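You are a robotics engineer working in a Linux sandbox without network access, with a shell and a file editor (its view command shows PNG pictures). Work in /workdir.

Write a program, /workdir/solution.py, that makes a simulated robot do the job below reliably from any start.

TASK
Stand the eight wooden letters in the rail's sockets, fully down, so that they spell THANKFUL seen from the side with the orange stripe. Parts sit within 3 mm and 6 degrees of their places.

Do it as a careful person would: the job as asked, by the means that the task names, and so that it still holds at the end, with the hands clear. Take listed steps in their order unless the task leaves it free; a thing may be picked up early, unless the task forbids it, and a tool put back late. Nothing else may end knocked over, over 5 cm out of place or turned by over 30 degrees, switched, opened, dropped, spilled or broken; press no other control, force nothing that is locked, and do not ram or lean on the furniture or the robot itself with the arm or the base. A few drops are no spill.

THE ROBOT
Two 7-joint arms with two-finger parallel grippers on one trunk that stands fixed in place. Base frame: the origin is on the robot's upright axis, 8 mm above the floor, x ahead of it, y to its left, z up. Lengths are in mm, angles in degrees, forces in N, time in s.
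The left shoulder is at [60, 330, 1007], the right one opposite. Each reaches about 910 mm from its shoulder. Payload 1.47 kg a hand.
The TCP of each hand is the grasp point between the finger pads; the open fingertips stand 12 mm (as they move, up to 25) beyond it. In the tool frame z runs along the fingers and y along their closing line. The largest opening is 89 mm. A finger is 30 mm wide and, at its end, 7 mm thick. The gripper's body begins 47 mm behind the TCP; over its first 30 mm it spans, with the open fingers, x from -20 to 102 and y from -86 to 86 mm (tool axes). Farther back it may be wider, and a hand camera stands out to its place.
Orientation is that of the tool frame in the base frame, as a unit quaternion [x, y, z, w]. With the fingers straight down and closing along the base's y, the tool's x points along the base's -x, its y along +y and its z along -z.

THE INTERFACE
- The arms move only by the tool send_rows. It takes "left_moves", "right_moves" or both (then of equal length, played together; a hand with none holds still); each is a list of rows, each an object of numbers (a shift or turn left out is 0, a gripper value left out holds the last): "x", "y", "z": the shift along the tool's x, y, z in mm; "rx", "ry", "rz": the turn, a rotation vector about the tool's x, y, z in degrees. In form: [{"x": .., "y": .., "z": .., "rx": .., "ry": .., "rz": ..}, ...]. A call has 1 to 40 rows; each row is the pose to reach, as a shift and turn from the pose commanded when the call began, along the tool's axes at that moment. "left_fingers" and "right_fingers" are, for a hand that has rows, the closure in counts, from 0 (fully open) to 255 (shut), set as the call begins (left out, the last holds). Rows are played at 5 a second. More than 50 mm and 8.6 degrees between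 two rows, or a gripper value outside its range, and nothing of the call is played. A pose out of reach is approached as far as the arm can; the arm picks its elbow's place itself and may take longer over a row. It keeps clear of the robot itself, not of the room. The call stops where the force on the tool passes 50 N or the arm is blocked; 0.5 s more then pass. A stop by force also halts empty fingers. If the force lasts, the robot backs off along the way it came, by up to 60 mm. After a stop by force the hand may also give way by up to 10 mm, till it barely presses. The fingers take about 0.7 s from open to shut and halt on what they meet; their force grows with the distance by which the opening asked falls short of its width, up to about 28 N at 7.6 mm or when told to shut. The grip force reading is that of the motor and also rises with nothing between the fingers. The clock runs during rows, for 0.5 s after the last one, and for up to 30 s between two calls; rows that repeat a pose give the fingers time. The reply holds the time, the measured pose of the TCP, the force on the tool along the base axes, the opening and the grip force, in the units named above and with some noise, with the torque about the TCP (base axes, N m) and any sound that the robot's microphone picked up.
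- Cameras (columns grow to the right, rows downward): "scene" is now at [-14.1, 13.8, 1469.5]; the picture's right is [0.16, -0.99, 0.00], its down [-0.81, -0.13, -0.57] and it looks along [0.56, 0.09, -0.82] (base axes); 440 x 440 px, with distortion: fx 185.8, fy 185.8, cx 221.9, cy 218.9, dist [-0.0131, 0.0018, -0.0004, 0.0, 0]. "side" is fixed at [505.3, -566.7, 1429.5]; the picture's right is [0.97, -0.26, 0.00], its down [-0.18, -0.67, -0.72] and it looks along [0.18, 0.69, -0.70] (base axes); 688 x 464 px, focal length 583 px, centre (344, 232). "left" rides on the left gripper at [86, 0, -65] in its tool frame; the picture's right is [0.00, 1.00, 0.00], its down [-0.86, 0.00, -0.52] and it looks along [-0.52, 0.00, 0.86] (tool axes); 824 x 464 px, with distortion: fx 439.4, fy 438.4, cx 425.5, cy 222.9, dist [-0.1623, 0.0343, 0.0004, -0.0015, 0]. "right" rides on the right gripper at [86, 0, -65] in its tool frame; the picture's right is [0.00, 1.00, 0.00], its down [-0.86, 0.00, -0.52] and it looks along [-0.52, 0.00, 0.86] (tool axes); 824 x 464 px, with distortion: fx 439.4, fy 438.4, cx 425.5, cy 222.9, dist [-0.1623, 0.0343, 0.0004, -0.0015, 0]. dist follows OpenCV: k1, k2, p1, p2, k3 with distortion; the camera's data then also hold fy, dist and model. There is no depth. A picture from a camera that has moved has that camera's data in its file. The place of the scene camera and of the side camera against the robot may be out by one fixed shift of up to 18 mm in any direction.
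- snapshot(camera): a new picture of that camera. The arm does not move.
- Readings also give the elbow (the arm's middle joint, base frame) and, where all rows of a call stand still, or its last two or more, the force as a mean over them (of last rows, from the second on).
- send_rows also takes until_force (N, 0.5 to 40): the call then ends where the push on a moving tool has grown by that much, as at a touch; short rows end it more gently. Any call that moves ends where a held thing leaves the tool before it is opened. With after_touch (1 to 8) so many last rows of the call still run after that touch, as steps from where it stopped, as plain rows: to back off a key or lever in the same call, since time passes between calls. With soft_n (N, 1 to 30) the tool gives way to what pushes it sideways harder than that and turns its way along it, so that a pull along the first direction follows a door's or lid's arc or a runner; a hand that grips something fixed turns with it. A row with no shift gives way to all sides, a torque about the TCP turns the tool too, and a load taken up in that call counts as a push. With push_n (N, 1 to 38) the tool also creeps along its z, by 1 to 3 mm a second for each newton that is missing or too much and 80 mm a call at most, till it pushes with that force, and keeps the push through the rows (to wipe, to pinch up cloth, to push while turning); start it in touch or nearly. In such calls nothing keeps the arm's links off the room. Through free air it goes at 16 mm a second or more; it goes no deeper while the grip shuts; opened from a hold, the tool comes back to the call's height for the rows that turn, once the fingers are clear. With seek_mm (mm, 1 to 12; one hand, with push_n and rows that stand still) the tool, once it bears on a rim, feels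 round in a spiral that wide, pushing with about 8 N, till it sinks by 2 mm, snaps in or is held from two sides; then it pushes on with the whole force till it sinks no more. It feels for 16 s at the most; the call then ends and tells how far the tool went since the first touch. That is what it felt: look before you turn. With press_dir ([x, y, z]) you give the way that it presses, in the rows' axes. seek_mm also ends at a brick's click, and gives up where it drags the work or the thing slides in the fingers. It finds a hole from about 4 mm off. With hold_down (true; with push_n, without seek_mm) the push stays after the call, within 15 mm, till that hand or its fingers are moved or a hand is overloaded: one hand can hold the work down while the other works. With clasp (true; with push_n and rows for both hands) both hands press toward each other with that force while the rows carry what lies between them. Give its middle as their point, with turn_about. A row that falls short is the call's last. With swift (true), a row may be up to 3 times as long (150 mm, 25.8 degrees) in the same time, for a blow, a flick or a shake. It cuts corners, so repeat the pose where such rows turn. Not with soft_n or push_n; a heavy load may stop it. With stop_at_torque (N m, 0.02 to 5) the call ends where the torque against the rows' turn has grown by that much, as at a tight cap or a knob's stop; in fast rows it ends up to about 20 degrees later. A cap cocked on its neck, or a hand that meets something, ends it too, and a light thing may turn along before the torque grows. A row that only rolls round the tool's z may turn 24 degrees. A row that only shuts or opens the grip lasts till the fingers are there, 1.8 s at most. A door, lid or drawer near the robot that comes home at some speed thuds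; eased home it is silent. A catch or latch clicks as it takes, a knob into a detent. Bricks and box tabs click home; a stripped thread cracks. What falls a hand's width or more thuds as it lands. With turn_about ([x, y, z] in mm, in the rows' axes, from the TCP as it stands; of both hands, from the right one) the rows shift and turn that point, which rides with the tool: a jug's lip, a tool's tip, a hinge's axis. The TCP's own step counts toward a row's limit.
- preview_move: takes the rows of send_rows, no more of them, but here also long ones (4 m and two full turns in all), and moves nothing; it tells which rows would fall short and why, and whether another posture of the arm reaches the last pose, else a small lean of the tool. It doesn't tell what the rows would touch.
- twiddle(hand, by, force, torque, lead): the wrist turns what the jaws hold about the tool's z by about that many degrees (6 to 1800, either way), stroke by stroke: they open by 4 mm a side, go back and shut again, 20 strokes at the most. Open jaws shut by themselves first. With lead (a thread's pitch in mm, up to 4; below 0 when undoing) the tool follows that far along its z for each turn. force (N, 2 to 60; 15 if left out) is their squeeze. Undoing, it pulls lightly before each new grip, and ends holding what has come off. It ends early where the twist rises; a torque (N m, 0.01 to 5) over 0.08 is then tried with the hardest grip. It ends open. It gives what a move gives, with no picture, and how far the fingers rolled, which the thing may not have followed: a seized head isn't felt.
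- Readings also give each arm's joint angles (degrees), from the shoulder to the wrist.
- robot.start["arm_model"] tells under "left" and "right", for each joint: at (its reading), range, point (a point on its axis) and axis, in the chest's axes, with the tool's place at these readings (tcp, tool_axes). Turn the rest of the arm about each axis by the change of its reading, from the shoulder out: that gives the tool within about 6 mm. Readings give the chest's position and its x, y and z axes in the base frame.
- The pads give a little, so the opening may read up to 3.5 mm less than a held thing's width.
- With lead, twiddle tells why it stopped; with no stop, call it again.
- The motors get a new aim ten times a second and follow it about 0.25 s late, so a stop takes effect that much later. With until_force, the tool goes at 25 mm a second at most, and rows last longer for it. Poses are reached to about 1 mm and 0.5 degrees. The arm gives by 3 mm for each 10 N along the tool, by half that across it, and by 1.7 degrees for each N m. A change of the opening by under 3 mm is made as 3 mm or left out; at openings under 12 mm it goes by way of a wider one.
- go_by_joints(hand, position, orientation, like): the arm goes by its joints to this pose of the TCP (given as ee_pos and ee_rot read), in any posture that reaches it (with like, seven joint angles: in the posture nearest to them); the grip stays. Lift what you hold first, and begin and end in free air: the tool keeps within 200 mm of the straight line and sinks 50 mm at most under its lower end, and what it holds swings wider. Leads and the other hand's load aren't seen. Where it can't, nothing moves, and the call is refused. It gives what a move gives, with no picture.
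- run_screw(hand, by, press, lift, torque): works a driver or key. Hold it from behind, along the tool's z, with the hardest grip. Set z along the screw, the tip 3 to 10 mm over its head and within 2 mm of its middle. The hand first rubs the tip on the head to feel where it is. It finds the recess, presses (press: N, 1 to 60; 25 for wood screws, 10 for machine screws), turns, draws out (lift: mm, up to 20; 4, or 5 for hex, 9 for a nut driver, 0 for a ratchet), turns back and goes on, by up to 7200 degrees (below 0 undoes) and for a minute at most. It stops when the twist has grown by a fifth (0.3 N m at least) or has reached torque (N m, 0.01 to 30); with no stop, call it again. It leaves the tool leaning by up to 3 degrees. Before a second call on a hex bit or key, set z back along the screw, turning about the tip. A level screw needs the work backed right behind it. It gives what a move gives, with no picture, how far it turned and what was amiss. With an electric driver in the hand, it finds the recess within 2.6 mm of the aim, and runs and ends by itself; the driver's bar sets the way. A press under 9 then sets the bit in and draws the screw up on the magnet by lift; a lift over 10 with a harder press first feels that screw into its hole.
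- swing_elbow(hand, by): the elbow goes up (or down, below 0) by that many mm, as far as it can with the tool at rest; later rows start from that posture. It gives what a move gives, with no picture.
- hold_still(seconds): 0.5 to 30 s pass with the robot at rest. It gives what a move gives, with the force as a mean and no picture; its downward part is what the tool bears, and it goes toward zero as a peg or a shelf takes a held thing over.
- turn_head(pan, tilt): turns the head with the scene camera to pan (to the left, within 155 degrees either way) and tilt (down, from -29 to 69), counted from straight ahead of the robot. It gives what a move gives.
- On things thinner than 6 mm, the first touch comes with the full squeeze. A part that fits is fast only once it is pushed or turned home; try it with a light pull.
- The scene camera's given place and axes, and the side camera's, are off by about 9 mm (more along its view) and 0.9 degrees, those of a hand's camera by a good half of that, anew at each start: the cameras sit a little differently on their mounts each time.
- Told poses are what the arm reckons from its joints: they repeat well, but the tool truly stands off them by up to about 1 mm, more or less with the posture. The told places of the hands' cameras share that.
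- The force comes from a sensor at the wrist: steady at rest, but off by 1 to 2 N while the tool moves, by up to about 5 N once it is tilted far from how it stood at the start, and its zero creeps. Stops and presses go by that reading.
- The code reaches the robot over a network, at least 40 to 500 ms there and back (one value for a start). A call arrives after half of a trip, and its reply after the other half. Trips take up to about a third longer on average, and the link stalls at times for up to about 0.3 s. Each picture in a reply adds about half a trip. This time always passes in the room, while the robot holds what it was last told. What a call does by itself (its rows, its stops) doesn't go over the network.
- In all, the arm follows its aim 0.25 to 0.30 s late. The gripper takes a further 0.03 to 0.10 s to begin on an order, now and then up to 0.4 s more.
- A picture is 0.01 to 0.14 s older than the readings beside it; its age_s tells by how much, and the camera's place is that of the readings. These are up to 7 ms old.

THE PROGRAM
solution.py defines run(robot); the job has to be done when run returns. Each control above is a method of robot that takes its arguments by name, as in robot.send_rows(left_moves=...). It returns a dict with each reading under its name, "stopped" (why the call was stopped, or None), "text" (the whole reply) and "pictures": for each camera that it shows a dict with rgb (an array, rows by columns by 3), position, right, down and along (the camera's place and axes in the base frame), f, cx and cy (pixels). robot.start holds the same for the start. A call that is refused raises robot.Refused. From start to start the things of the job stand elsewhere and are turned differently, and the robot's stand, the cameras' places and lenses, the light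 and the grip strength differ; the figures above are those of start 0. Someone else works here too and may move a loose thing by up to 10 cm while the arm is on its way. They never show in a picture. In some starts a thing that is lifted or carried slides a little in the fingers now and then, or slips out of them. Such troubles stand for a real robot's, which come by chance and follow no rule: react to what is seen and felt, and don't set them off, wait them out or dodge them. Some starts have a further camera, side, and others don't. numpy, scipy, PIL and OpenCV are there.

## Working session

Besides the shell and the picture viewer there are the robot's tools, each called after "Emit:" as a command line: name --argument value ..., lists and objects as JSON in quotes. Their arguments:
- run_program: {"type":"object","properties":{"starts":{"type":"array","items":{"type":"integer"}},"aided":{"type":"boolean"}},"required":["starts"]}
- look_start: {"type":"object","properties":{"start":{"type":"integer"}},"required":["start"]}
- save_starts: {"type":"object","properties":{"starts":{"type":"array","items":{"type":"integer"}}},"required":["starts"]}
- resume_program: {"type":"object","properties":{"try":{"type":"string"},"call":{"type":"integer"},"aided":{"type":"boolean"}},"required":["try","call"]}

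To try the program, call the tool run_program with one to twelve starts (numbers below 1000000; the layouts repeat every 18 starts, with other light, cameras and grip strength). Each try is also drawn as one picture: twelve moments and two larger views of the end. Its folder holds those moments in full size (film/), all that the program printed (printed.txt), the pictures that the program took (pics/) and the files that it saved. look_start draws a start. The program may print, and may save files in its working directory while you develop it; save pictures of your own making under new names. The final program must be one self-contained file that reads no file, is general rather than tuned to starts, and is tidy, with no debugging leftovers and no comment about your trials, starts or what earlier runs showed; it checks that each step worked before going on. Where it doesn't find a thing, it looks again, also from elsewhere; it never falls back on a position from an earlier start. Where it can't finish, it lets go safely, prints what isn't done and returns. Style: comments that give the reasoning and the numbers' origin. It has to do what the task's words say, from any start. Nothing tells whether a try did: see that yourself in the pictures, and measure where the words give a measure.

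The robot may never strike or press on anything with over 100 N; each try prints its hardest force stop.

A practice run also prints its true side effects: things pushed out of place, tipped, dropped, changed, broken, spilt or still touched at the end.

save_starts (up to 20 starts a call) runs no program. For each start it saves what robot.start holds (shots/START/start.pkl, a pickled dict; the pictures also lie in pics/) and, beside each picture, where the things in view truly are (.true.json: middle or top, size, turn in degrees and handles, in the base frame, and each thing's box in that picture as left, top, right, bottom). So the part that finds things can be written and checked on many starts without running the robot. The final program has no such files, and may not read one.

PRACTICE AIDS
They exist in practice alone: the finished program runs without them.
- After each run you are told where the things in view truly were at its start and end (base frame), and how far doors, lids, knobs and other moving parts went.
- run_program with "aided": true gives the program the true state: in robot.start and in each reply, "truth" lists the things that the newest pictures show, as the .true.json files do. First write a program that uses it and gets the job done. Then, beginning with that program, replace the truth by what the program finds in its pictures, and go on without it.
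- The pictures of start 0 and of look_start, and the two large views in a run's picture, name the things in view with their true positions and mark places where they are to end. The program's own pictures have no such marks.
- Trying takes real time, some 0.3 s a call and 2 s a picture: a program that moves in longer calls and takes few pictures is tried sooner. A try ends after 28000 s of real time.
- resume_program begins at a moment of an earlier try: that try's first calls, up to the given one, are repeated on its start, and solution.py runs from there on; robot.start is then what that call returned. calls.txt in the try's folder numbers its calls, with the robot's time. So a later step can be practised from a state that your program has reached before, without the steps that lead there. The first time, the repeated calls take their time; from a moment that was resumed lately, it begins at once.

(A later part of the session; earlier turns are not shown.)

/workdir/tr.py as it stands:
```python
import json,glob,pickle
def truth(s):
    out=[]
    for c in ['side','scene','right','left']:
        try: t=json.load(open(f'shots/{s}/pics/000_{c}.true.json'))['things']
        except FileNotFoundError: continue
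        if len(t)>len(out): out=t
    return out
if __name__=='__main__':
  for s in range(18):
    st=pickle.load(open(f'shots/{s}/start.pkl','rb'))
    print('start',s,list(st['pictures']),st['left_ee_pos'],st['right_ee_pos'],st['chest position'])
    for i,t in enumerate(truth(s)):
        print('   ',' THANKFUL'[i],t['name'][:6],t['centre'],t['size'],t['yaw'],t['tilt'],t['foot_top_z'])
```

```bash
cd /workdir && sed -i "s/' THANKFUL'\[i\]/' THANKFUL????????'[i]/; s/t\['name'\]\[:6\]/t['name']/" tr.py && python3 tr.py; python3 -c "
import pkgutil; print(sorted(m.name for m in pkgutil.iter_modules() if 'site-packages' in str(m.module_finder)))"
```

```text
start 0 ['scene', 'right', 'left', 'side'] [391.3, 246.1, 1075.1] [444.6, -127.3, 1049.4] [0.1, 0.0, 1007.0]
      letter rail [782.0, 63.0, 741.0] [381.0, 51.0, 27.0] -76.0 0 [727.0, 754.0]
    T wooden letter [710.0, -249.0, 758.0] [36.0, 17.0, 61.0] -153.0 0 [727.0, 788.0]
    H wooden letter [675.0, 170.0, 736.0] [36.0, 17.0, 61.0] -76.0 90 [727.0, 744.0]
    A wooden letter [695.0, -150.0, 758.0] [36.0, 17.0, 61.0] 132.0 0 [727.0, 788.0]
    N wooden letter [610.0, 241.0, 758.0] [36.0, 17.0, 61.0] 10.0 0 [727.0, 788.0]
    K wooden letter [652.0, 72.0, 758.0] [36.0, 17.0, 61.0] -55.0 0 [727.0, 788.0]
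    F wooden letter [727.0, -63.0, 758.0] [36.0, 17.0, 61.0] -18.0 0 [727.0, 788.0]
    U wooden letter [682.0, 302.0, 758.0] [36.0, 17.0, 61.0] 175.0 0 [727.0, 788.0]
    L wooden letter [671.0, 13.0, 736.0] [36.0, 17.0, 61.0] -88.0 90 [727.0, 744.0]
start 1 ['scene', 'right', 'left', 'side'] [457.9, 67.7, 1019.6] [415.4, -321.5, 1051.6] [-0.1, -0.2, 1007.0]
      letter rail [694.0, -117.0, 755.0] [372.0, 50.0, 26.0] -96.0 0 [742.0, 768.0]
    T wooden letter [617.0, -128.0, 771.0] [35.0, 17.0, 60.0] -54.0 0 [742.0, 801.0]
    H wooden letter [613.0, -17.0, 750.0] [35.0, 17.0, 60.0] -89.0 90 [742.0, 758.0]
    A wooden letter [558.0, -275.0, 771.0] [35.0, 17.0, 60.0] -27.0 0 [742.0, 801.0]
    N wooden letter [631.0, 110.0, 771.0] [35.0, 17.0, 60.0] 75.0 0 [742.0, 801.0]
    K wooden letter [573.0, 116.0, 771.0] [35.0, 17.0, 60.0] -66.0 0 [742.0, 801.0]
    F wooden letter [637.0, -466.0, 771.0] [35.0, 17.0, 60.0] 166.0 0 [742.0, 801.0]
    U wooden letter [604.0, 52.0, 771.0] [35.0, 17.0, 60.0] 96.0 0 [742.0, 801.0]
    L wooden letter [591.0, -217.0, 750.0] [35.0, 17.0, 60.0] -111.0 90 [742.0, 758.0]
    ? small wooden pumpkin [587.0, -521.0, 757.0] [39.0, 39.0, 31.0] -128.0 0 [742.0, 772.0]
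    ? thread spool [805.0, 98.0, 764.0] [36.0, 36.0, 45.0] -3.0 0 [742.0, 787.0]
    ? large wooden pumpkin [686.0, -535.0, 765.0] [56.0, 56.0, 48.0] -38.0 0 [742.0, 789.0]
start 2 ['scene', 'right', 'left', 'side'] [462.4, -19.3, 1066.3] [377.5, -319.4, 1088.6] [-0.0, -0.1, 1006.9]
      letter rail [664.0, -309.0, 751.0] [432.0, 58.0, 30.0] -103.0 0 [736.0, 766.0]
    T wooden letter [487.0, -274.0, 770.0] [41.0, 19.0, 69.0] 89.0 0 [736.0, 805.0]
    H wooden letter [563.0, -100.0, 745.0] [41.0, 19.0, 69.0] -97.0 90 [736.0, 755.0]
    A wooden letter [480.0, -436.0, 770.0] [41.0, 19.0, 69.0] 10.0 0 [736.0, 805.0]
    N wooden letter [629.0, 18.0, 770.0] [41.0, 19.0, 69.0] 72.0 0 [736.0, 805.0]
    K wooden letter [622.0, -190.0, 770.0] [41.0, 19.0, 69.0] -141.0 0 [736.0, 805.0]
    F wooden letter [531.0, -488.0, 770.0] [41.0, 19.0, 69.0] 60.0 0 [736.0, 805.0]
    U wooden letter [524.0, -360.0, 770.0] [41.0, 19.0, 69.0] -31.0 0 [736.0, 805.0]
    L wooden letter [573.0, -270.0, 745.0] [41.0, 19.0, 69.0] -75.0 90 [736.0, 755.0]
    ? small wooden pumpkin [472.0, -602.0, 752.0] [41.0, 41.0, 33.0] -139.0 0 [736.0, 768.0]
start 3 ['scene', 'right', 'left', 'side'] [431.9, 163.9, 1000.7] [413.6, -206.1, 1088.6] [0.1, 0.2, 1007.1]
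      letter rail [721.0, -63.0, 758.0] [415.0, 56.0, 29.0] -97.0 0 [744.0, 773.0]
    T wooden letter [597.0, -201.0, 777.0] [39.0, 19.0, 66.0] 43.0 0 [744.0, 810.0]
    H wooden letter [608.0, 66.0, 753.0] [39.0, 19.0, 66.0] -83.0 90 [744.0, 762.0]
    A wooden letter [677.0, -349.0, 777.0] [39.0, 19.0, 66.0] -126.0 0 [744.0, 810.0]
    N wooden letter [602.0, 152.0, 777.0] [39.0, 19.0, 66.0] 95.0 0 [744.0, 810.0]
    K wooden letter [631.0, -31.0, 777.0] [39.0, 19.0, 66.0] -23.0 0 [744.0, 810.0]
    F wooden letter [564.0, -298.0, 777.0] [39.0, 19.0, 66.0] -160.0 0 [744.0, 810.0]
    U wooden letter [576.0, 228.0, 777.0] [39.0, 19.0, 66.0] 100.0 0 [744.0, 810.0]
    L wooden letter [602.0, -119.0, 753.0] [39.0, 19.0, 66.0] -97.0 90 [744.0, 762.0]
    ? thread spool [804.0, 179.0, 769.0] [33.0, 33.0, 51.0] -3.0 0 [744.0, 795.0]
    ? small wooden pumpkin [587.0, -440.0, 759.0] [43.0, 43.0, 31.0] -128.0 0 [744.0, 774.0]
start 4 ['scene', 'right', 'left', 'side'] [410.3, 212.7, 1048.6] [405.0, -223.9, 1057.9] [-0.0, 0.0, 1007.2]
      letter rail [665.0, -11.0, 741.0] [373.0, 50.0, 26.0] -93.0 0 [728.0, 754.0]
    T wooden letter [647.0, -300.0, 757.0] [35.0, 17.0, 60.0] 61.0 0 [728.0, 787.0]
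    H wooden letter [543.0, 8.0, 736.0] [35.0, 17.0, 60.0] -118.0 90 [728.0, 744.0]
    A wooden letter [522.0, -300.0, 757.0] [35.0, 17.0, 60.0] 89.0 0 [728.0, 787.0]
    N wooden letter [559.0, 193.0, 757.0] [35.0, 17.0, 60.0] 74.0 0 [728.0, 787.0]
    K wooden letter [552.0, -113.0, 757.0] [35.0, 17.0, 60.0] 83.0 0 [728.0, 787.0]
    F wooden letter [557.0, -180.0, 757.0] [35.0, 17.0, 60.0] 91.0 0 [728.0, 787.0]
    U wooden letter [538.0, 260.0, 757.0] [35.0, 17.0, 60.0] -126.0 0 [728.0, 787.0]
    L wooden letter [574.0, -59.0, 736.0] [35.0, 17.0, 60.0] -92.0 90 [728.0, 744.0]
    ? small wooden pumpkin [560.0, -392.0, 745.0] [43.0, 43.0, 35.0] -127.0 0 [728.0, 762.0]
    ? large wooden pumpkin [660.0, -406.0, 751.0] [60.0, 60.0, 47.0] -37.0 0 [728.0, 774.0]
start 5 ['scene', 'right', 'left', 'side'] [379.8, 92.9, 1077.0] [433.6, -244.9, 1032.4] [0.1, -0.0, 1007.1]
      letter rail [737.0, -136.0, 746.0] [421.0, 57.0, 29.0] 84.0 0 [731.0, 761.0]
    T wooden letter [569.0, -213.0, 765.0] [40.0, 19.0, 67.0] -154.0 0 [731.0, 798.0]
    H wooden letter [661.0, -2.0, 741.0] [40.0, 19.0, 67.0] -118.0 90 [731.0, 750.0]
    A wooden letter [602.0, -274.0, 765.0] [40.0, 19.0, 67.0] 117.0 0 [731.0, 798.0]
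    N wooden letter [683.0, 72.0, 765.0] [40.0, 19.0, 67.0] -128.0 0 [731.0, 798.0]
    K wooden letter [592.0, 140.0, 765.0] [40.0, 19.0, 67.0] 18.0 0 [731.0, 799.0]
    F wooden letter [594.0, -364.0, 765.0] [40.0, 19.0, 67.0] -69.0 0 [731.0, 799.0]
    U wooden letter [716.0, 168.0, 765.0] [40.0, 19.0, 67.0] -125.0 0 [731.0, 798.0]
    L wooden letter [646.0, -150.0, 741.0] [40.0, 19.0, 67.0] -105.0 90 [731.0, 750.0]
    ? small wooden pumpkin [576.0, -466.0, 748.0] [39.0, 39.0, 33.0] -132.0 0 [731.0, 764.0]
    ? large wooden pumpkin [674.0, -488.0, 754.0] [56.0, 56.0, 45.0] -42.0 0 [731.0, 777.0]
start 6 ['scene', 'right', 'left', 'side'] [424.2, 185.6, 1030.7] [434.0, -158.9, 993.8] [0.0, 0.1, 1007.0]
      letter rail [747.0, 73.0, 747.0] [420.0, 57.0, 29.0] -78.0 0 [733.0, 762.0]
    T wooden letter [579.0, -38.0, 766.0] [40.0, 19.0, 67.0] 58.0 0 [733.0, 800.0]
    H wooden letter [595.0, 168.0, 742.0] [40.0, 19.0, 67.0] -52.0 90 [733.0, 751.0]
    A wooden letter [678.0, -12.0, 766.0] [40.0, 19.0, 67.0] 67.0 0 [733.0, 800.0]
    N wooden letter [565.0, 234.0, 766.0] [40.0, 19.0, 67.0] -17.0 0 [733.0, 800.0]
    K wooden letter [570.0, 30.0, 766.0] [40.0, 19.0, 67.0] 134.0 0 [733.0, 800.0]
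    F wooden letter [688.0, -217.0, 766.0] [40.0, 19.0, 67.0] 71.0 0 [733.0, 800.0]
    U wooden letter [593.0, 364.0, 766.0] [40.0, 19.0, 67.0] -174.0 0 [733.0, 800.0]
    L wooden letter [638.0, 82.0, 742.0] [40.0, 19.0, 67.0] -112.0 90 [733.0, 751.0]
    ? small wooden pumpkin [687.0, -286.0, 750.0] [40.0, 40.0, 34.0] -116.0 0 [733.0, 767.0]
    ? large wooden pumpkin [788.0, -280.0, 755.0] [59.0, 59.0, 46.0] -26.0 0 [733.0, 778.0]
start 7 ['scene', 'right', 'left', 'side'] [365.9, 140.6, 1095.2] [397.9, -236.0, 1065.4] [0.1, 0.1, 1006.8]
      letter rail [726.0, -43.0, 759.0] [411.0, 55.0, 29.0] -86.0 0 [745.0, 774.0]
    T wooden letter [636.0, -217.0, 778.0] [39.0, 18.0, 66.0] 125.0 0 [745.0, 810.0]
    H wooden letter [603.0, 37.0, 754.0] [39.0, 18.0, 66.0] -83.0 90 [745.0, 763.0]
    A wooden letter [655.0, -369.0, 778.0] [39.0, 18.0, 66.0] -8.0 0 [745.0, 810.0]
    N wooden letter [616.0, 132.0, 778.0] [39.0, 18.0, 66.0] -109.0 0 [745.0, 810.0]
    K wooden letter [568.0, 184.0, 778.0] [39.0, 18.0, 66.0] 9.0 0 [745.0, 810.0]
    F wooden letter [602.0, -345.0, 778.0] [39.0, 18.0, 66.0] -113.0 0 [745.0, 810.0]
    U wooden letter [639.0, -21.0, 778.0] [39.0, 18.0, 66.0] -115.0 0 [745.0, 810.0]
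    L wooden letter [621.0, -99.0, 754.0] [39.0, 18.0, 66.0] -125.0 90 [745.0, 763.0]
    ? small wooden pumpkin [641.0, -446.0, 760.0] [45.0, 45.0, 31.0] -123.0 0 [745.0, 776.0]
start 8 ['scene', 'right', 'left', 'side'] [451.4, 102.6, 987.0] [470.8, -264.6, 981.8] [0.1, -0.1, 1007.0]
      letter rail [720.0, -78.0, 750.0] [419.0, 57.0, 29.0] -100.0 0 [735.0, 765.0]
    T wooden letter [529.0, -291.0, 769.0] [40.0, 19.0, 67.0] -165.0 0 [735.0, 802.0]
    H wooden letter [610.0, 20.0, 745.0] [40.0, 19.0, 67.0] -107.0 90 [735.0, 754.0]
    A wooden letter [615.0, -271.0, 769.0] [40.0, 19.0, 67.0] -167.0 0 [735.0, 802.0]
    N wooden letter [614.0, 130.0, 769.0] [40.0, 19.0, 67.0] -71.0 0 [735.0, 802.0]
    K wooden letter [640.0, -55.0, 769.0] [40.0, 19.0, 67.0] 2.0 0 [735.0, 802.0]
    F wooden letter [492.0, -351.0, 769.0] [40.0, 19.0, 67.0] -74.0 0 [735.0, 802.0]
    U wooden letter [675.0, 179.0, 769.0] [40.0, 19.0, 67.0] 117.0 0 [735.0, 802.0]
    L wooden letter [581.0, -200.0, 745.0] [40.0, 19.0, 67.0] -116.0 90 [735.0, 754.0]
    ? small wooden pumpkin [539.0, -458.0, 751.0] [43.0, 43.0, 32.0] -135.0 0 [735.0, 768.0]
    ? large wooden pumpkin [636.0, -485.0, 756.0] [58.0, 58.0, 41.0] -45.0 0 [735.0, 777.0]
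    ? thread spool [744.0, -385.0, 761.0] [36.0, 36.0, 51.0] -10.0 0 [735.0, 786.0]
    ? thread spool [795.0, -386.0, 761.0] [36.0, 36.0, 51.0] -10.0 0 [735.0, 786.0]
    ? concrete plinth [593.0, -620.0, 823.0] [129.0, 129.0, 175.0] -100.0 0 [735.0, 911.0]
    ? thread spool [831.0, 129.0, 761.0] [36.0, 36.0, 51.0] -10.0 0 [735.0, 786.0]
    ? leaflet [869.0, -133.0, 865.0] [410.0, 188.0, 259.0] -99.0 0 [735.0, 994.0]
start 9 ['scene', 'right', 'left', 'side'] [462.4, 15.6, 1043.7] [374.6, -318.8, 1003.0] [0.2, 0.0, 1007.2]
      letter rail [677.0, -247.0, 739.0] [387.0, 52.0, 27.0] 79.0 0 [725.0, 753.0]
    T wooden letter [487.0, -251.0, 756.0] [37.0, 17.0, 62.0] 103.0 0 [725.0, 787.0]
    H wooden letter [551.0, -89.0, 734.0] [37.0, 17.0, 62.0] -99.0 90 [726.0, 743.0]
    A wooden letter [552.0, -420.0, 756.0] [37.0, 17.0, 62.0] 72.0 0 [725.0, 787.0]
    N wooden letter [597.0, -26.0, 756.0] [37.0, 17.0, 62.0] -107.0 0 [725.0, 787.0]
    K wooden letter [624.0, -131.0, 756.0] [37.0, 17.0, 62.0] 158.0 0 [725.0, 787.0]
    F wooden letter [550.0, -334.0, 756.0] [37.0, 17.0, 62.0] -84.0 0 [725.0, 787.0]
    U wooden letter [681.0, 63.0, 756.0] [37.0, 17.0, 62.0] -170.0 0 [725.0, 787.0]
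    L wooden letter [596.0, -177.0, 734.0] [37.0, 17.0, 62.0] -95.0 90 [725.0, 743.0]
    ? small wooden pumpkin [507.0, -559.0, 740.0] [42.0, 42.0, 30.0] -135.0 0 [726.0, 755.0]
    ? large wooden pumpkin [604.0, -587.0, 746.0] [61.0, 61.0, 42.0] -45.0 0 [726.0, 767.0]
start 10 ['scene', 'right', 'left', 'side'] [426.3, 179.8, 1037.9] [347.8, -608.1, 1072.8] [0.2, -0.1, 1007.1]
      letter rail [681.0, -37.0, 743.0] [390.0, 53.0, 27.0] -83.0 0 [730.0, 757.0]
    T wooden letter [676.0, -276.0, 761.0] [37.0, 18.0, 62.0] 69.0 0 [730.0, 792.0]
    H wooden letter [570.0, 120.0, 738.0] [37.0, 18.0, 62.0] -68.0 90 [730.0, 747.0]
    A wooden letter [600.0, -126.0, 761.0] [37.0, 18.0, 62.0] -40.0 0 [730.0, 792.0]
    N wooden letter [512.0, 222.0, 761.0] [37.0, 18.0, 62.0] -162.0 0 [730.0, 792.0]
    K wooden letter [587.0, -199.0, 761.0] [37.0, 18.0, 62.0] 151.0 0 [730.0, 792.0]
    F wooden letter [761.0, -268.0, 761.0] [37.0, 18.0, 62.0] 21.0 0 [730.0, 792.0]
    U wooden letter [617.0, 251.0, 761.0] [37.0, 18.0, 62.0] 157.0 0 [730.0, 792.0]
    L wooden letter [577.0, -68.0, 738.0] [37.0, 18.0, 62.0] -82.0 90 [730.0, 747.0]
    ? thread spool [765.0, 247.0, 755.0] [33.0, 33.0, 50.0] 6.0 0 [730.0, 780.0]
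start 11 ['scene', 'right', 'left', 'side'] [449.1, 109.2, 1038.6] [408.3, -218.1, 1055.9] [0.1, -0.0, 1007.0]
      letter rail [767.0, -86.0, 749.0] [391.0, 53.0, 27.0] -97.0 0 [735.0, 763.0]
    T wooden letter [623.0, -318.0, 767.0] [37.0, 18.0, 62.0] -51.0 0 [735.0, 798.0]
    H wooden letter [658.0, -3.0, 744.0] [37.0, 18.0, 62.0] -92.0 90 [735.0, 753.0]
    A wooden letter [693.0, -291.0, 767.0] [37.0, 18.0, 62.0] -90.0 0 [735.0, 798.0]
    N wooden letter [680.0, 66.0, 767.0] [37.0, 18.0, 62.0] 136.0 0 [735.0, 798.0]
    K wooden letter [655.0, -59.0, 767.0] [37.0, 18.0, 62.0] -95.0 0 [735.0, 798.0]
    F wooden letter [647.0, -203.0, 767.0] [37.0, 18.0, 62.0] -135.0 0 [735.0, 798.0]
    U wooden letter [595.0, 19.0, 767.0] [37.0, 18.0, 62.0] 99.0 0 [735.0, 798.0]
    L wooden letter [643.0, -138.0, 744.0] [37.0, 18.0, 62.0] -92.0 90 [735.0, 753.0]
start 12 ['scene', 'right', 'left', 'side'] [390.3, 249.2, 1081.1] [457.3, -75.2, 1045.1] [0.1, 0.1, 1007.1]
      letter rail [776.0, 147.0, 743.0] [380.0, 51.0, 27.0] -77.0 0 [729.0, 756.0]
    T wooden letter [655.0, -53.0, 760.0] [36.0, 17.0, 61.0] 36.0 0 [729.0, 790.0]
    H wooden letter [603.0, 204.0, 738.0] [36.0, 17.0, 61.0] -75.0 90 [729.0, 746.0]
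    A wooden letter [734.0, -123.0, 760.0] [36.0, 17.0, 61.0] 108.0 0 [729.0, 790.0]
    N wooden letter [686.0, 416.0, 760.0] [36.0, 17.0, 61.0] 140.0 0 [729.0, 790.0]
    K wooden letter [710.0, 29.0, 760.0] [36.0, 17.0, 61.0] -112.0 0 [729.0, 790.0]
    F wooden letter [684.0, -155.0, 760.0] [36.0, 17.0, 61.0] 42.0 0 [729.0, 790.0]
    U wooden letter [622.0, 284.0, 760.0] [36.0, 17.0, 61.0] -69.0 0 [729.0, 790.0]
    L wooden letter [710.0, 102.0, 738.0] [36.0, 17.0, 61.0] -73.0 90 [729.0, 746.0]
    ? small wooden pumpkin [733.0, -234.0, 744.0] [39.0, 39.0, 30.0] -111.0 0 [729.0, 760.0]
start 13 ['scene', 'right', 'left', 'side'] [381.4, 89.6, 1080.6] [368.7, -279.4, 1089.0] [0.0, -0.1, 1007.0]
      letter rail [674.0, -129.0, 756.0] [433.0, 58.0, 30.0] -101.0 0 [741.0, 771.0]
    T wooden letter [558.0, -366.0, 775.0] [41.0, 19.0, 69.0] -175.0 0 [741.0, 810.0]
    H wooden letter [565.0, -33.0, 750.0] [41.0, 19.0, 69.0] -87.0 90 [741.0, 760.0]
    A wooden letter [572.0, -447.0, 775.0] [41.0, 19.0, 69.0] 172.0 0 [741.0, 810.0]
    N wooden letter [611.0, -126.0, 775.0] [41.0, 19.0, 69.0] 80.0 0 [741.0, 810.0]
    K wooden letter [590.0, 121.0, 775.0] [41.0, 19.0, 69.0] -131.0 0 [741.0, 810.0]
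    F wooden letter [475.0, -350.0, 775.0] [41.0, 19.0, 69.0] -127.0 0 [741.0, 810.0]
    U wooden letter [493.0, -224.0, 775.0] [41.0, 19.0, 69.0] 92.0 0 [741.0, 810.0]
    L wooden letter [572.0, -180.0, 750.0] [41.0, 19.0, 69.0] -102.0 90 [741.0, 760.0]
    ? small wooden pumpkin [494.0, -504.0, 756.0] [45.0, 45.0, 30.0] -136.0 0 [741.0, 771.0]
start 14 ['scene', 'right', 'left', 'side'] [461.6, -33.7, 1017.1] [401.1, -511.7, 980.4] [0.1, -0.1, 1006.9]
      letter rail [647.0, -300.0, 741.0] [405.0, 55.0, 28.0] -104.0 0 [727.0, 755.0]
    T wooden letter [506.0, -464.0, 759.0] [38.0, 18.0, 65.0] -133.0 0 [727.0, 792.0]
    H wooden letter [595.0, -167.0, 736.0] [38.0, 18.0, 65.0] -92.0 90 [727.0, 745.0]
    A wooden letter [531.0, -243.0, 759.0] [38.0, 18.0, 65.0] -43.0 0 [727.0, 792.0]
    N wooden letter [516.0, -162.0, 759.0] [38.0, 18.0, 65.0] -110.0 0 [727.0, 792.0]
    K wooden letter [669.0, -48.0, 759.0] [38.0, 18.0, 65.0] 2.0 0 [727.0, 792.0]
    F wooden letter [539.0, -389.0, 759.0] [38.0, 18.0, 65.0] 28.0 0 [727.0, 792.0]
    U wooden letter [569.0, -63.0, 759.0] [38.0, 18.0, 65.0] -13.0 0 [727.0, 792.0]
    L wooden letter [531.0, -325.0, 736.0] [38.0, 18.0, 65.0] -100.0 90 [727.0, 745.0]
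    ? small wooden pumpkin [465.0, -624.0, 743.0] [43.0, 43.0, 32.0] -139.0 0 [727.0, 758.0]
    ? large wooden pumpkin [559.0, -658.0, 751.0] [54.0, 54.0, 48.0] -49.0 0 [727.0, 774.0]
    ? thread spool [674.0, -566.0, 750.0] [32.0, 32.0, 47.0] -14.0 0 [727.0, 774.0]
    ? concrete plinth [507.0, -789.0, 813.0] [132.0, 132.0, 173.0] -104.0 0 [727.0, 900.0]
    ? thread spool [725.0, -571.0, 750.0] [32.0, 32.0, 47.0] -14.0 0 [727.0, 774.0]
    ? thread spool [799.0, -59.0, 750.0] [32.0, 32.0, 47.0] -14.0 0 [727.0, 774.0]
    ? thread spool [772.0, -590.0, 750.0] [32.0, 32.0, 47.0] -14.0 0 [727.0, 774.0]
start 15 ['scene', 'right', 'left', 'side'] [370.2, 126.8, 1073.9] [461.1, -299.4, 1009.8] [0.1, 0.2, 1007.1]
      letter rail [729.0, -116.0, 745.0] [408.0, 55.0, 29.0] -90.0 0 [731.0, 759.0]
    T wooden letter [741.0, -405.0, 763.0] [39.0, 18.0, 65.0] 163.0 0 [731.0, 796.0]
    H wooden letter [635.0, 7.0, 740.0] [39.0, 18.0, 65.0] -71.0 90 [731.0, 749.0]
    A wooden letter [608.0, -227.0, 763.0] [39.0, 18.0, 65.0] 162.0 0 [731.0, 796.0]
    N wooden letter [641.0, 106.0, 763.0] [39.0, 18.0, 65.0] 89.0 0 [731.0, 796.0]
    K wooden letter [587.0, -60.0, 763.0] [39.0, 18.0, 65.0] 99.0 0 [731.0, 796.0]
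    F wooden letter [643.0, -62.0, 763.0] [39.0, 18.0, 65.0] 99.0 0 [731.0, 796.0]
    U wooden letter [736.0, 166.0, 763.0] [39.0, 18.0, 65.0] 157.0 0 [731.0, 796.0]
    L wooden letter [638.0, -134.0, 740.0] [39.0, 18.0, 65.0] -75.0 90 [731.0, 749.0]
    ? small wooden pumpkin [629.0, -472.0, 747.0] [44.0, 44.0, 33.0] -126.0 0 [731.0, 764.0]
    ? large wooden pumpkin [729.0, -483.0, 754.0] [58.0, 58.0, 46.0] -36.0 0 [731.0, 777.0]
    ? thread spool [820.0, -368.0, 755.0] [34.0, 34.0, 48.0] -1.0 0 [731.0, 779.0]
start 16 ['scene', 'right', 'left', 'side'] [462.2, 29.8, 1009.1] [427.9, -477.1, 1007.4] [0.2, 0.0, 1007.1]
      letter rail [652.0, -278.0, 752.0] [394.0, 53.0, 28.0] -105.0 0 [738.0, 766.0]
    T wooden letter [450.0, -354.0, 770.0] [37.0, 18.0, 63.0] 5.0 0 [738.0, 801.0]
    H wooden letter [563.0, -187.0, 747.0] [37.0, 18.0, 63.0] -110.0 90 [738.0, 756.0]
    A wooden letter [507.0, -376.0, 770.0] [37.0, 18.0, 63.0] 17.0 0 [738.0, 801.0]
    N wooden letter [600.0, 25.0, 770.0] [37.0, 18.0, 63.0] 4.0 0 [738.0, 801.0]
    K wooden letter [504.0, -124.0, 770.0] [37.0, 18.0, 63.0] -114.0 0 [738.0, 801.0]
    F wooden letter [524.0, -532.0, 770.0] [37.0, 18.0, 63.0] -14.0 0 [738.0, 801.0]
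    U wooden letter [638.0, -26.0, 770.0] [37.0, 18.0, 63.0] 79.0 0 [738.0, 801.0]
    L wooden letter [527.0, -270.0, 747.0] [37.0, 18.0, 63.0] -101.0 90 [738.0, 756.0]
    ? small wooden pumpkin [455.0, -585.0, 754.0] [43.0, 43.0, 32.0] -139.0 0 [738.0, 770.0]
    ? large wooden pumpkin [550.0, -618.0, 760.0] [55.0, 55.0, 45.0] -49.0 0 [738.0, 783.0]
    ? thread spool [665.0, -526.0, 761.0] [36.0, 36.0, 47.0] -14.0 0 [738.0, 785.0]
    ? concrete plinth [498.0, -749.0, 817.0] [133.0, 133.0, 157.0] -104.0 0 [738.0, 895.0]
    ? thread spool [715.0, -530.0, 761.0] [36.0, 36.0, 47.0] -14.0 0 [738.0, 785.0]
    ? thread spool [787.0, -19.0, 761.0] [36.0, 36.0, 47.0] -14.0 0 [738.0, 785.0]
    ? thread spool [762.0, -550.0, 761.0] [36.0, 36.0, 47.0] -14.0 0 [738.0, 785.0]
start 17 ['scene', 'right', 'left', 'side'] [444.8, 126.0, 1009.9] [455.4, -213.5, 1058.3] [-0.2, 0.0, 1007.0]
      letter rail [662.0, -121.0, 740.0] [372.0, 50.0, 26.0] -103.0 0 [727.0, 753.0]
    T wooden letter [532.0, -279.0, 757.0] [35.0, 17.0, 60.0] 13.0 0 [727.0, 787.0]
    H wooden letter [587.0, 1.0, 735.0] [35.0, 17.0, 60.0] -100.0 90 [727.0, 744.0]
    A wooden letter [542.0, -213.0, 757.0] [35.0, 17.0, 60.0] -106.0 0 [727.0, 787.0]
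    N wooden letter [577.0, 59.0, 757.0] [35.0, 17.0, 60.0] 80.0 0 [727.0, 787.0]
    K wooden letter [683.0, 92.0, 757.0] [35.0, 17.0, 60.0] 174.0 0 [727.0, 787.0]
    F wooden letter [521.0, -6.0, 757.0] [35.0, 17.0, 60.0] 65.0 0 [727.0, 787.0]
    U wooden letter [569.0, -80.0, 757.0] [35.0, 17.0, 60.0] 32.0 0 [727.0, 787.0]
    L wooden letter [565.0, -143.0, 735.0] [35.0, 17.0, 60.0] -106.0 90 [727.0, 744.0]
    ? small wooden pumpkin [504.0, -470.0, 743.0] [40.0, 40.0, 32.0] -135.0 0 [727.0, 759.0]
    ? thread spool [798.0, 117.0, 752.0] [36.0, 36.0, 50.0] -10.0 0 [727.0, 777.0]
    ? thread spool [709.0, -398.0, 752.0] [36.0, 36.0, 50.0] -10.0 0 [727.0, 777.0]
    ? large wooden pumpkin [601.0, -497.0, 750.0] [56.0, 56.0, 46.0] -45.0 0 [727.0, 773.0]
    ? leaflet [835.0, -152.0, 866.0] [440.0, 202.0, 278.0] -100.0 0 [727.0, 1005.0]
['OpenGL', 'PIL', 'absl', 'etils', 'fsspec', 'glfw', 'importlib_resources', 'mujoco', 'numpy', 'scipy', 'typing_extensions', 'zipp']
```

```bash
cd /workdir && mkdir -p v && python3 -c "
from PIL import Image
ims=[Image.open(f'shots/{s}/pics/000_side.png') for s in [1,2,5,9]]
W,H=ims[0].size
m=Image.new('RGB',(W*2,H*2))
for i,im in enumerate(ims): m.paste(im,((i%2)*W,(i//2)*H))
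m.save('v/a.png')
im=Image.open('shots/0/pics/000_side.png').crop((250,20,688,464)).resize((1314,1332),Image.LANCZOS); im.save('v/b.png')
"
```

```text
(no output)
```

View /workdir/v/a.png

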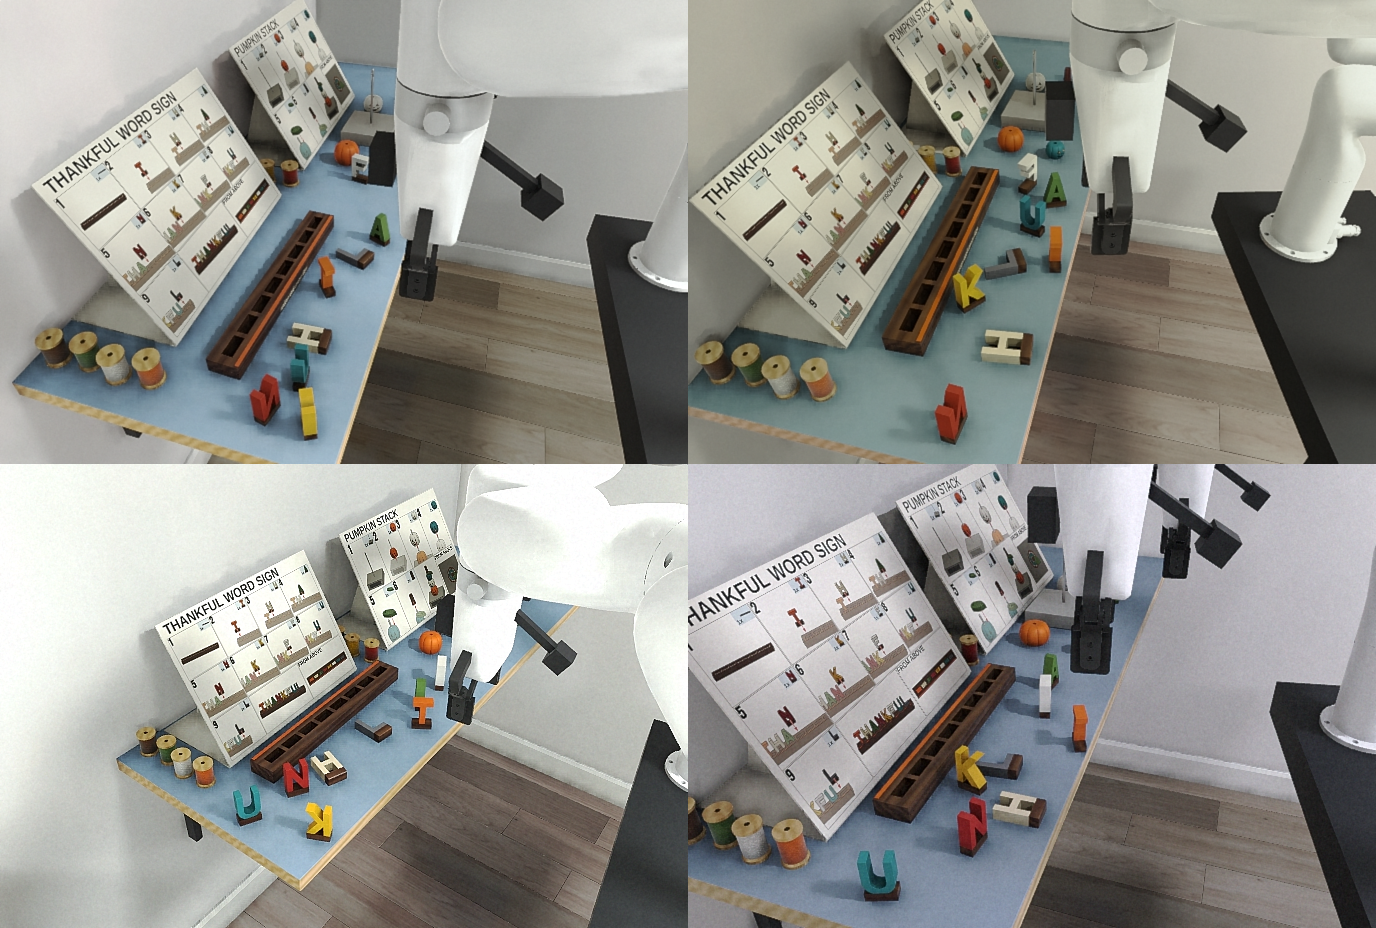

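View /workdir/v/b.png

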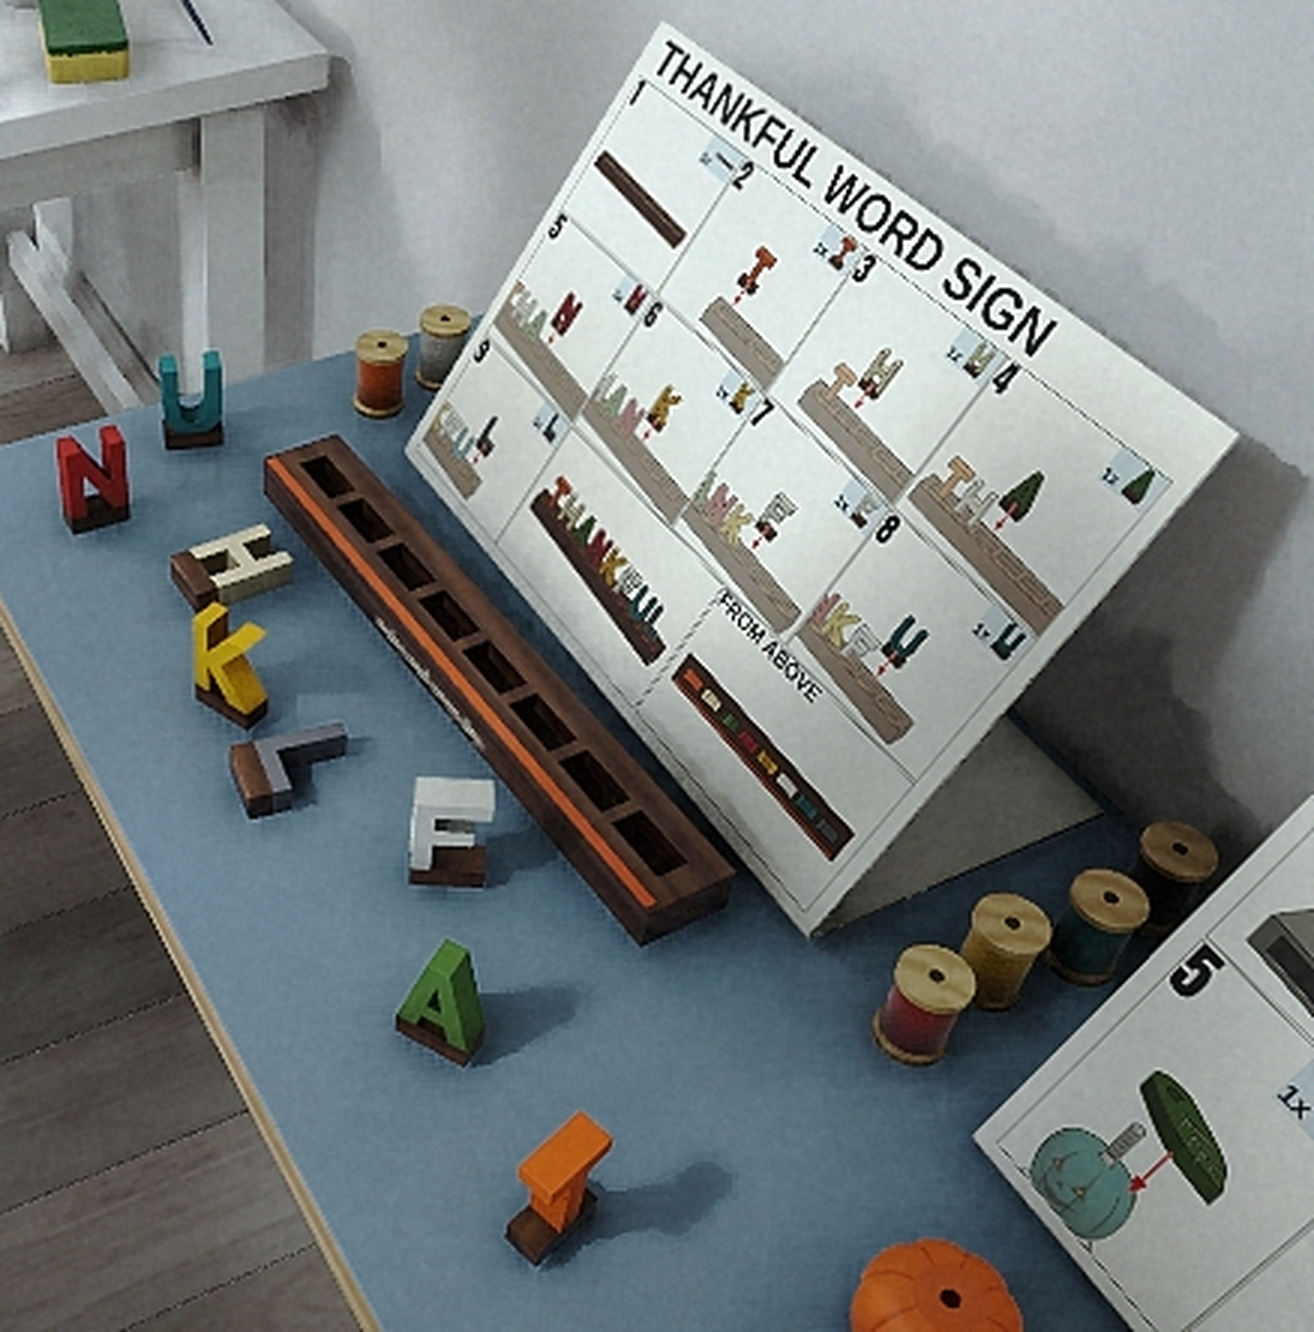

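```bash
cd /workdir && mkdir -p dev && cat > dev/base0.py <<'E'
import numpy as np, pickle, time
from scipy.spatial.transform import Rotation as Rot

def pose(R=None,p=None):
    T=np.eye(4)
    if R is not None: T[:3,:3]=R
    if p is not None: T[:3,3]=p
    return T
def rot(axis,deg):
    a=np.asarray(axis,float); return Rot.from_rotvec(a/np.linalg.norm(a)*np.radians(deg)).as_matrix()
def inv(T):
    return pose(T[:3,:3].T,-T[:3,:3].T@T[:3,3])
def tool(heading,tilt):
    # camera on the far side along heading, fingers leaning forward by tilt
    R=np.array([[1,0,0],[0,-1,0],[0,0,-1.]])
    return rot([0,0,1],heading)@rot([0,1,0],-tilt)@R
class Arm:
    def __init__(s,start,hand):
        m=start['arm_model'][hand]; s.hand=hand
        C=np.array(start['chest axes']).T; c=np.array(start['chest position'])
        s.at=np.array(m['at']); s.rng=np.array(m['range'])
        s.pt=np.array(m['point'])@C.T+c; s.ax=np.array(m['axis'])@C.T
        s.ax/=np.linalg.norm(s.ax,axis=1)[:,None]
        s.T0=pose(C@np.array(m['tool_axes']).T,C@np.array(m['tcp'])+c)
    def fk(s,q):
        T=np.eye(4);P=[];A=[]
        Rs=Rot.from_rotvec(s.ax*np.radians(q-s.at)[:,None]).as_matrix()
        for i in range(7):
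            P.append(T[:3,:3]@s.pt[i]+T[:3,3]);A.append(T[:3,:3]@s.ax[i])
            T=T@pose(Rs[i],s.pt[i]-Rs[i]@s.pt[i])
        return T@s.T0,np.array(P),np.array(A)
    def ik(s,G,q,n=80):
        q=np.array(q,float)
        for k in range(n):
            T,P,A=s.fk(q)
            e=np.r_[G[:3,3]-T[:3,3],300*Rot.from_matrix(G[:3,:3]@T[:3,:3].T).as_rotvec()]
            if np.linalg.norm(e)<.3: break
            J=np.r_[np.cross(A,T[:3,3]-P).T,300*A.T]
            d=np.degrees(J.T@np.linalg.solve(J@J.T+200*np.eye(6),e))
            q=np.clip(q+d*min(1,15/np.abs(d).max()),s.rng[:,0]+2,s.rng[:,1]-2)
        return q,np.linalg.norm(e)
class Bot:
    def __init__(s,robot):
        s.r=robot;s.last=robot.start;s.n=0;s.shots=[]
    def T(s,h): return pose(Rot.from_quat(s.last[h+'_ee_rot']).as_matrix(),s.last[h+'_ee_pos'])
    def move(s,h,G,step=40,**kw):
        D=inv(s.T(h))@G; rv=np.degrees(Rot.from_matrix(D[:3,:3]).as_rotvec())
        n=int(max(1,np.ceil(np.linalg.norm(D[:3,3])/step),np.ceil(np.linalg.norm(rv)/8)))
        rows=[dict(zip(['x','y','z','rx','ry','rz'],map(float,np.r_[D[:3,3],rv]*(i+1)/n))) for i in range(n)]
        s.last=s.r.send_rows(**{h+'_moves':rows},**kw)
        E=inv(G)@s.T(h)
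        print('move',h,'err',np.round(s.T(h)[:3,3]-G[:3,3],1),np.round(np.degrees(Rot.from_matrix(E[:3,:3]).as_rotvec()),2),s.last['stopped'],s.last[h+'_joint angles'],s.last[h+'_ft_force'],s.last['time'],list(s.last.get('pictures',{})))
        return s.last
    def grip(s,h,c):
        s.last=s.r.send_rows(**{h+'_moves':[{}],h+'_fingers':c}); print('grip',c,s.last[h+'_gripper_width'],s.last[h+'_grasp_force'],s.last['time'])
    def snap(s,c):
        r=s.r.snapshot(camera=c); s.last={**s.last,**r}
        s.shots.append(dict(r,cam=c)); pickle.dump(s.shots,open('shots.pkl','wb'))
        return r
E
cat dev/base0.py > solution.py; cat >> solution.py <<'E'
def run(robot):
    b=Bot(robot)
    print(robot.start.get('truth'))
    print([m for m in dir(robot) if not m.startswith('_')])
    L=Arm(robot.start,'left');R=Arm(robot.start,'right')
    for h,A,G in (('right',R,pose(tool(0,30),[520,-330,980])),('left',L,pose(tool(0,30),[600,200,960]))):
        q0=np.array(b.last[h+'_joint angles']);q0[6]=0
        q,e=A.ik(G,q0);print(q,e)
        b.last=robot.go_by_joints(hand=h,position=list(G[:3,3]),orientation=list(Rot.from_matrix(G[:3,:3]).as_quat()),like=list(q))
        print(b.last['text'])
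    r=b.snap('left');print(r['text'],r.get('truth'))
    b.move('left',pose(tool(14,30),[640,120,860]));print(b.last['text']);b.snap('left')
    b.move('left',pose(tool(14,30),[715,150,830]));b.snap('left')
    b.move('left',pose(tool(14,30),[630,160,830]));b.snap('left')
    b.move('left',pose(tool(0,30),[630,20,830]));b.snap('left')
    b.move('left',pose(tool(0,70),[560,100,830]));b.snap('left')
    b.move('left',pose(tool(0,30),[500,300,950]))
    b.move('right',pose(tool(0,0),[500,-40,950]))
    b.move('left',pose(tool(-90,90),[500,120,960]));b.snap('left')
    b.grip('right',150);b.snap('left')
    b.grip('right',255);b.snap('left');b.snap('right')
    b.move('right',pose(tool(90,0),[500,-100,950]));b.snap('left')
    b.grip('right',150);b.snap('left');b.snap('right')
    b.move('right',pose(tool(0,0),[500,-100,950]))
    b.move('right',pose(tool(-90,0),[500,-40,950]));b.snap('left')
    b.grip('right',210);b.snap('left')
    b.grip('right',0);b.snap('left');b.snap('right')
E
```

```text
(no output)
```

Emit:
run_program --starts '[0]' --aided true

```text
start 0: the program ran to its end; ended at 46 s after 35 calls; force stops 0; side effects: none; picture: runs/002_start0/film.png
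truly, at the start (base frame, mm): letter rail middle [782.0, 63.0, 741.0], turned -76.0 degrees; wooden letter middle [710.0, -249.0, 758.0], turned -153.0 degrees; wooden letter middle [675.0, 170.0, 736.0], turned -76.0 degrees; wooden letter middle [695.0, -150.0, 758.0], turned 132.0 degrees; wooden letter middle [610.0, 241.0, 758.0], turned 10.0 degrees; wooden letter middle [652.0, 72.0, 758.0], turned -55.0 degrees; wooden letter middle [727.0, -63.0, 758.0], turned -18.0 degrees; wooden letter middle [682.0, 302.0, 758.0], turned 175.0 degrees; wooden letter middle [671.0, 13.0, 736.0], turned -88.0 degrees
truly, at the end (base frame, mm): letter rail middle [782.0, 63.0, 741.0], turned -76.0 degrees; wooden letter middle [710.0, -249.0, 758.0], turned -153.0 degrees; wooden letter middle [675.0, 170.0, 736.0], turned -76.0 degrees; wooden letter middle [695.0, -150.0, 758.0], turned 132.0 degrees; wooden letter middle [610.0, 241.0, 758.0], turned 10.0 degrees; wooden letter middle [652.0, 72.0, 758.0], turned -55.0 degrees; wooden letter middle [727.0, -63.0, 758.0], turned -18.0 degrees; wooden letter middle [682.0, 302.0, 758.0], turned 175.0 degrees; wooden letter middle [671.0, 13.0, 736.0], turned -88.0 degrees; thread spool middle [807.0, 310.0, 750.0], turned 10.0 degrees; small wooden pumpkin middle [734.0, -342.0, 742.0], turned -115.0 degrees
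46.0], 'yaw': 10.0, 'tilt': 0, 'foot_top_z': [727.0, 773.0]}, {'name': 'concrete plinth', 'centre': [840.0, -475.0, 813.0], 'size': [121.0, 121.0, 172.0], 'yaw': -80.0, 'tilt': 0, 'foot_top_z': [727.0, 900.0]}]
move left err [-0.3 -0.9  0. ] [-0.19 -0.01  0.04] None [64.3, 30.9, -43.5, 115.5, 2.3, 18.1, 41.3] [-0.2, -0.5, 0.4] 10.2 []
time: 10.2
left_ee_pos: [639.7, 119.1, 860.0]
left_ee_rot: [0.959, 0.117, 0.257, -0.03]
left_ft_force: [-0.2, -0.5, 0.4]
left_ft_torque: [0.07, 0.0, 0.03]
left_gripper_width: 88.8
left_grasp_force: 0.0
left_joint angles: [64.3, 30.9, -43.5, 115.5, 2.3, 18.1, 41.3]
left_elbow: [172.0, 180.9, 1239.1]
right_ee_pos: [520.1, -329.9, 980.0]
right_ee_rot: [0.966, 0.001, 0.258, 0.001]
right_ft_force: [0.4, 0.2, 0.5]
right_ft_torque: [-0.02, 0.09, -0.01]
right_gripper_width: 88.8
right_grasp_force: 0.1
right_joint angles: [30.7, -22.5, -31.3, 145.7, -25.5, 25.5, 18.6]
right_elbow: [12.9, -390.0, 1295.2]
left joints allow a turn about the tool's z of: [250.0, -170.0]
chest position: [0.1, 0.0, 1007.0]
chest axes: [[1.0, -0.0001, 0.0], [0.0001, 1.0, 0.0], [0.0, 0.0, 1.0]]
head pan, tilt: [8.9, 55.6]
move left err [0.7 0.6 0.6] [-0.19 -0.01  0.04] None [46.5, 41.3, -32.6, 100.7, 7.5, 18.6, 32.7] [-0.2, -0.5, 0.0] 11.9 []
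move left err [-1.2 -0.1  0.2] [ 0.28  0.28 -0.09] None [61.4, 30.8, -42.6, 122.2, 3.0, 10.6, 38.7] [-0.4, -0.7, 0.1] 13.4 []
move left err [ 0.8  1.1 -0.1] [0.   0.02 0.  ] None [61.1, 36.1, -32.7, 109.3, 2.6, 14.6, 35.4] [0.2, -0.5, -0.3] 15.9 []
move left err [-0.3 -1.9  0.3] [-0.09 -0.36 -0.07] None [98.2, 67.3, -58.1, 142.1, 24.4, -39.4, 55.7] [-0.3, -0.8, -1.7] 18.6 []
move left err [-1.2  0.1 -1. ] [-0.08  0.13 -0.14] None [173.6, 20.9, -168.5, 153.2, 5.0, 17.4, 1.2] [0.2, -0.6, -0.5] 21.3 []
move right err [0.1 0.4 0.5] [0.11 0.   0.34] None [45.1, 11.9, -12.7, 105.3, 3.0, 63.0, 31.6] [0.4, 0.0, 0.3] 23.6 []
move left err [ 0.2 -0.4  0.3] [-0.17  0.06  0.17] None [141.0, -23.5, -143.4, 127.4, 78.3, 81.4, -145.4] [0.4, 1.0, -5.3] 27.1 []
grip 150 36.7 0.1 28.6
grip 255 0.0 22.6 29.9
move right err [ 0.8  0.3 -0.4] [-0.   -0.16 -0.16] None [34.6, 6.3, -7.2, 112.3, 0.7, 61.6, -63.1] [0.2, -0.1, 0.3] 33.6 []
grip 150 36.7 0.1 35.1
move right err [ 0.3 -0.3  0.5] [ 0.   -0.23  0.11] None [37.1, 6.2, -10.0, 112.3, 1.3, 61.7, 26.7] [0.2, 0.0, 0.2] 38.7 []
move right err [-0.1 -0.3  0.4] [0.16 0.   0.16] None [51.0, 12.1, -19.2, 105.6, 4.3, 62.8, 120.5] [0.3, 0.0, 0.2] 41.8 []
grip 210 16.1 0.0 43.3
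grip 0 88.8 0.1 45.1
```

```bash
cd /workdir; ls runs runs/002_start0 runs/002_start0/pics; cut -c1-600 runs/002_start0/printed.txt | head -30; cat runs/002_start0/calls.txt | cut -c1-200 | head -8; ls
```

```text
runs:
002_start0

runs/002_start0:
calls.txt
film
film.png
pics
printed.txt
shots.pkl
solution.py

runs/002_start0/pics:
000_left.json
000_left.png
000_right.json
000_right.png
000_scene.json
000_scene.png
000_side.json
000_side.png
004_left.json
004_left.png
006_left.json
006_left.png
008_left.json
008_left.png
011_left.json
011_left.png
013_left.json
013_left.png
016_left.json
016_left.png
021_left.json
021_left.png
023_left.json
023_left.png
026_left.json
026_left.png
027_right.json
027_right.png
029_left.json
029_left.png
032_left.json
032_left.png
033_right.json
033_right.png
037_left.json
037_left.png
039_left.json
039_left.png
041_left.json
041_left.png
042_right.json
042_right.png
[{'name': 'letter rail', 'centre': [782.0, 63.0, 741.0], 'size': [381.0, 51.0, 27.0], 'yaw': -76.0, 'tilt': 0, 'foot_top_z': [727.0, 754.0]}, {'name': 'wooden letter', 'centre': [710.0, -249.0, 758.0], 'size': [36.0, 17.0, 61.0], 'yaw': -153.0, 'tilt': 0, 'foot_top_z': [727.0, 788.0]}, {'name': 'wooden letter', 'centre': [675.0, 170.0, 736.0], 'size': [36.0, 17.0, 61.0], 'yaw': -76.0, 'tilt': 90, 'foot_top_z': [727.0, 744.0]}, {'name': 'wooden letter', 'centre': [695.0, -150.0, 758.0], 'size': [36.0, 17.0, 61.0], 'yaw': 132.0, 'tilt': 0, 'foot_top_z': [727.0, 788.0]}, {'name': 'wooden letter',
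['Refused', 'start']
[ 32.91108637 -23.08750485 -33.50706436 145.63553988 -27.43054309
  25.82874631  20.0436505 ] 0.008074300839292652
time: 4.1
left_ee_pos: [391.3, 246.1, 1075.1]
left_ee_rot: [0.0, 1.0, -0.001, -0.001]
left_ft_force: [0.0, -0.1, -0.2]
left_ft_torque: [0.01, 0.0, -0.01]
left_gripper_width: 88.8
left_grasp_force: 0.0
left_joint angles: [68.6, -37.3, -38.7, 123.4, -22.2, 87.5, -142.9]
left_elbow: [38.0, 477.1, 1265.0]
right_ee_pos: [520.1, -330.3, 979.9]
right_ee_rot: [0.966, 0.0, 0.258, 0.001]
right_ft_force: [0.5, 0.1, 0.4]
right_ft_torque: [-0.02, 0.1, -0.01]
right_gripper_width: 88.8
right_grasp_force: 0.1
right_joint angles: [30.7, -22.5, -31.4, 145.7, -25.5, 25.5, 18.6]
right_elbow: [12.9, -390.0, 1295.2]
chest position: [0.1, 0.0, 1007.0]
chest axes: [[1.0, 0.0, 0.0], [0.0, 1.0, 0.0], [0.0, 0.0, 1.0]]
head pan, tilt: [8.9, 55.6]
[ 71.60651218   1.70828846 -57.33814707 128.74230416 -15.81532512
  21.91678718  27.87346305] 0.2522206040722841
time: 8.3
left_ee_pos: [600.6, 200.3, 959.5]
left_ee_rot: [0.966, 0.0, 0.257, -0.001]
left_ft_force: [0.1, -0.2, -0.2]
1 4.1 s go_by_joints
2 8.3 s go_by_joints
3 8.5 s snapshot
4 10.2 s send_rows
5 10.4 s snapshot
6 11.9 s send_rows
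7 12.0 s snapshot
8 13.4 s send_rows
dev
pics
runs
shots
solution.py
start0
tr.py
v
```

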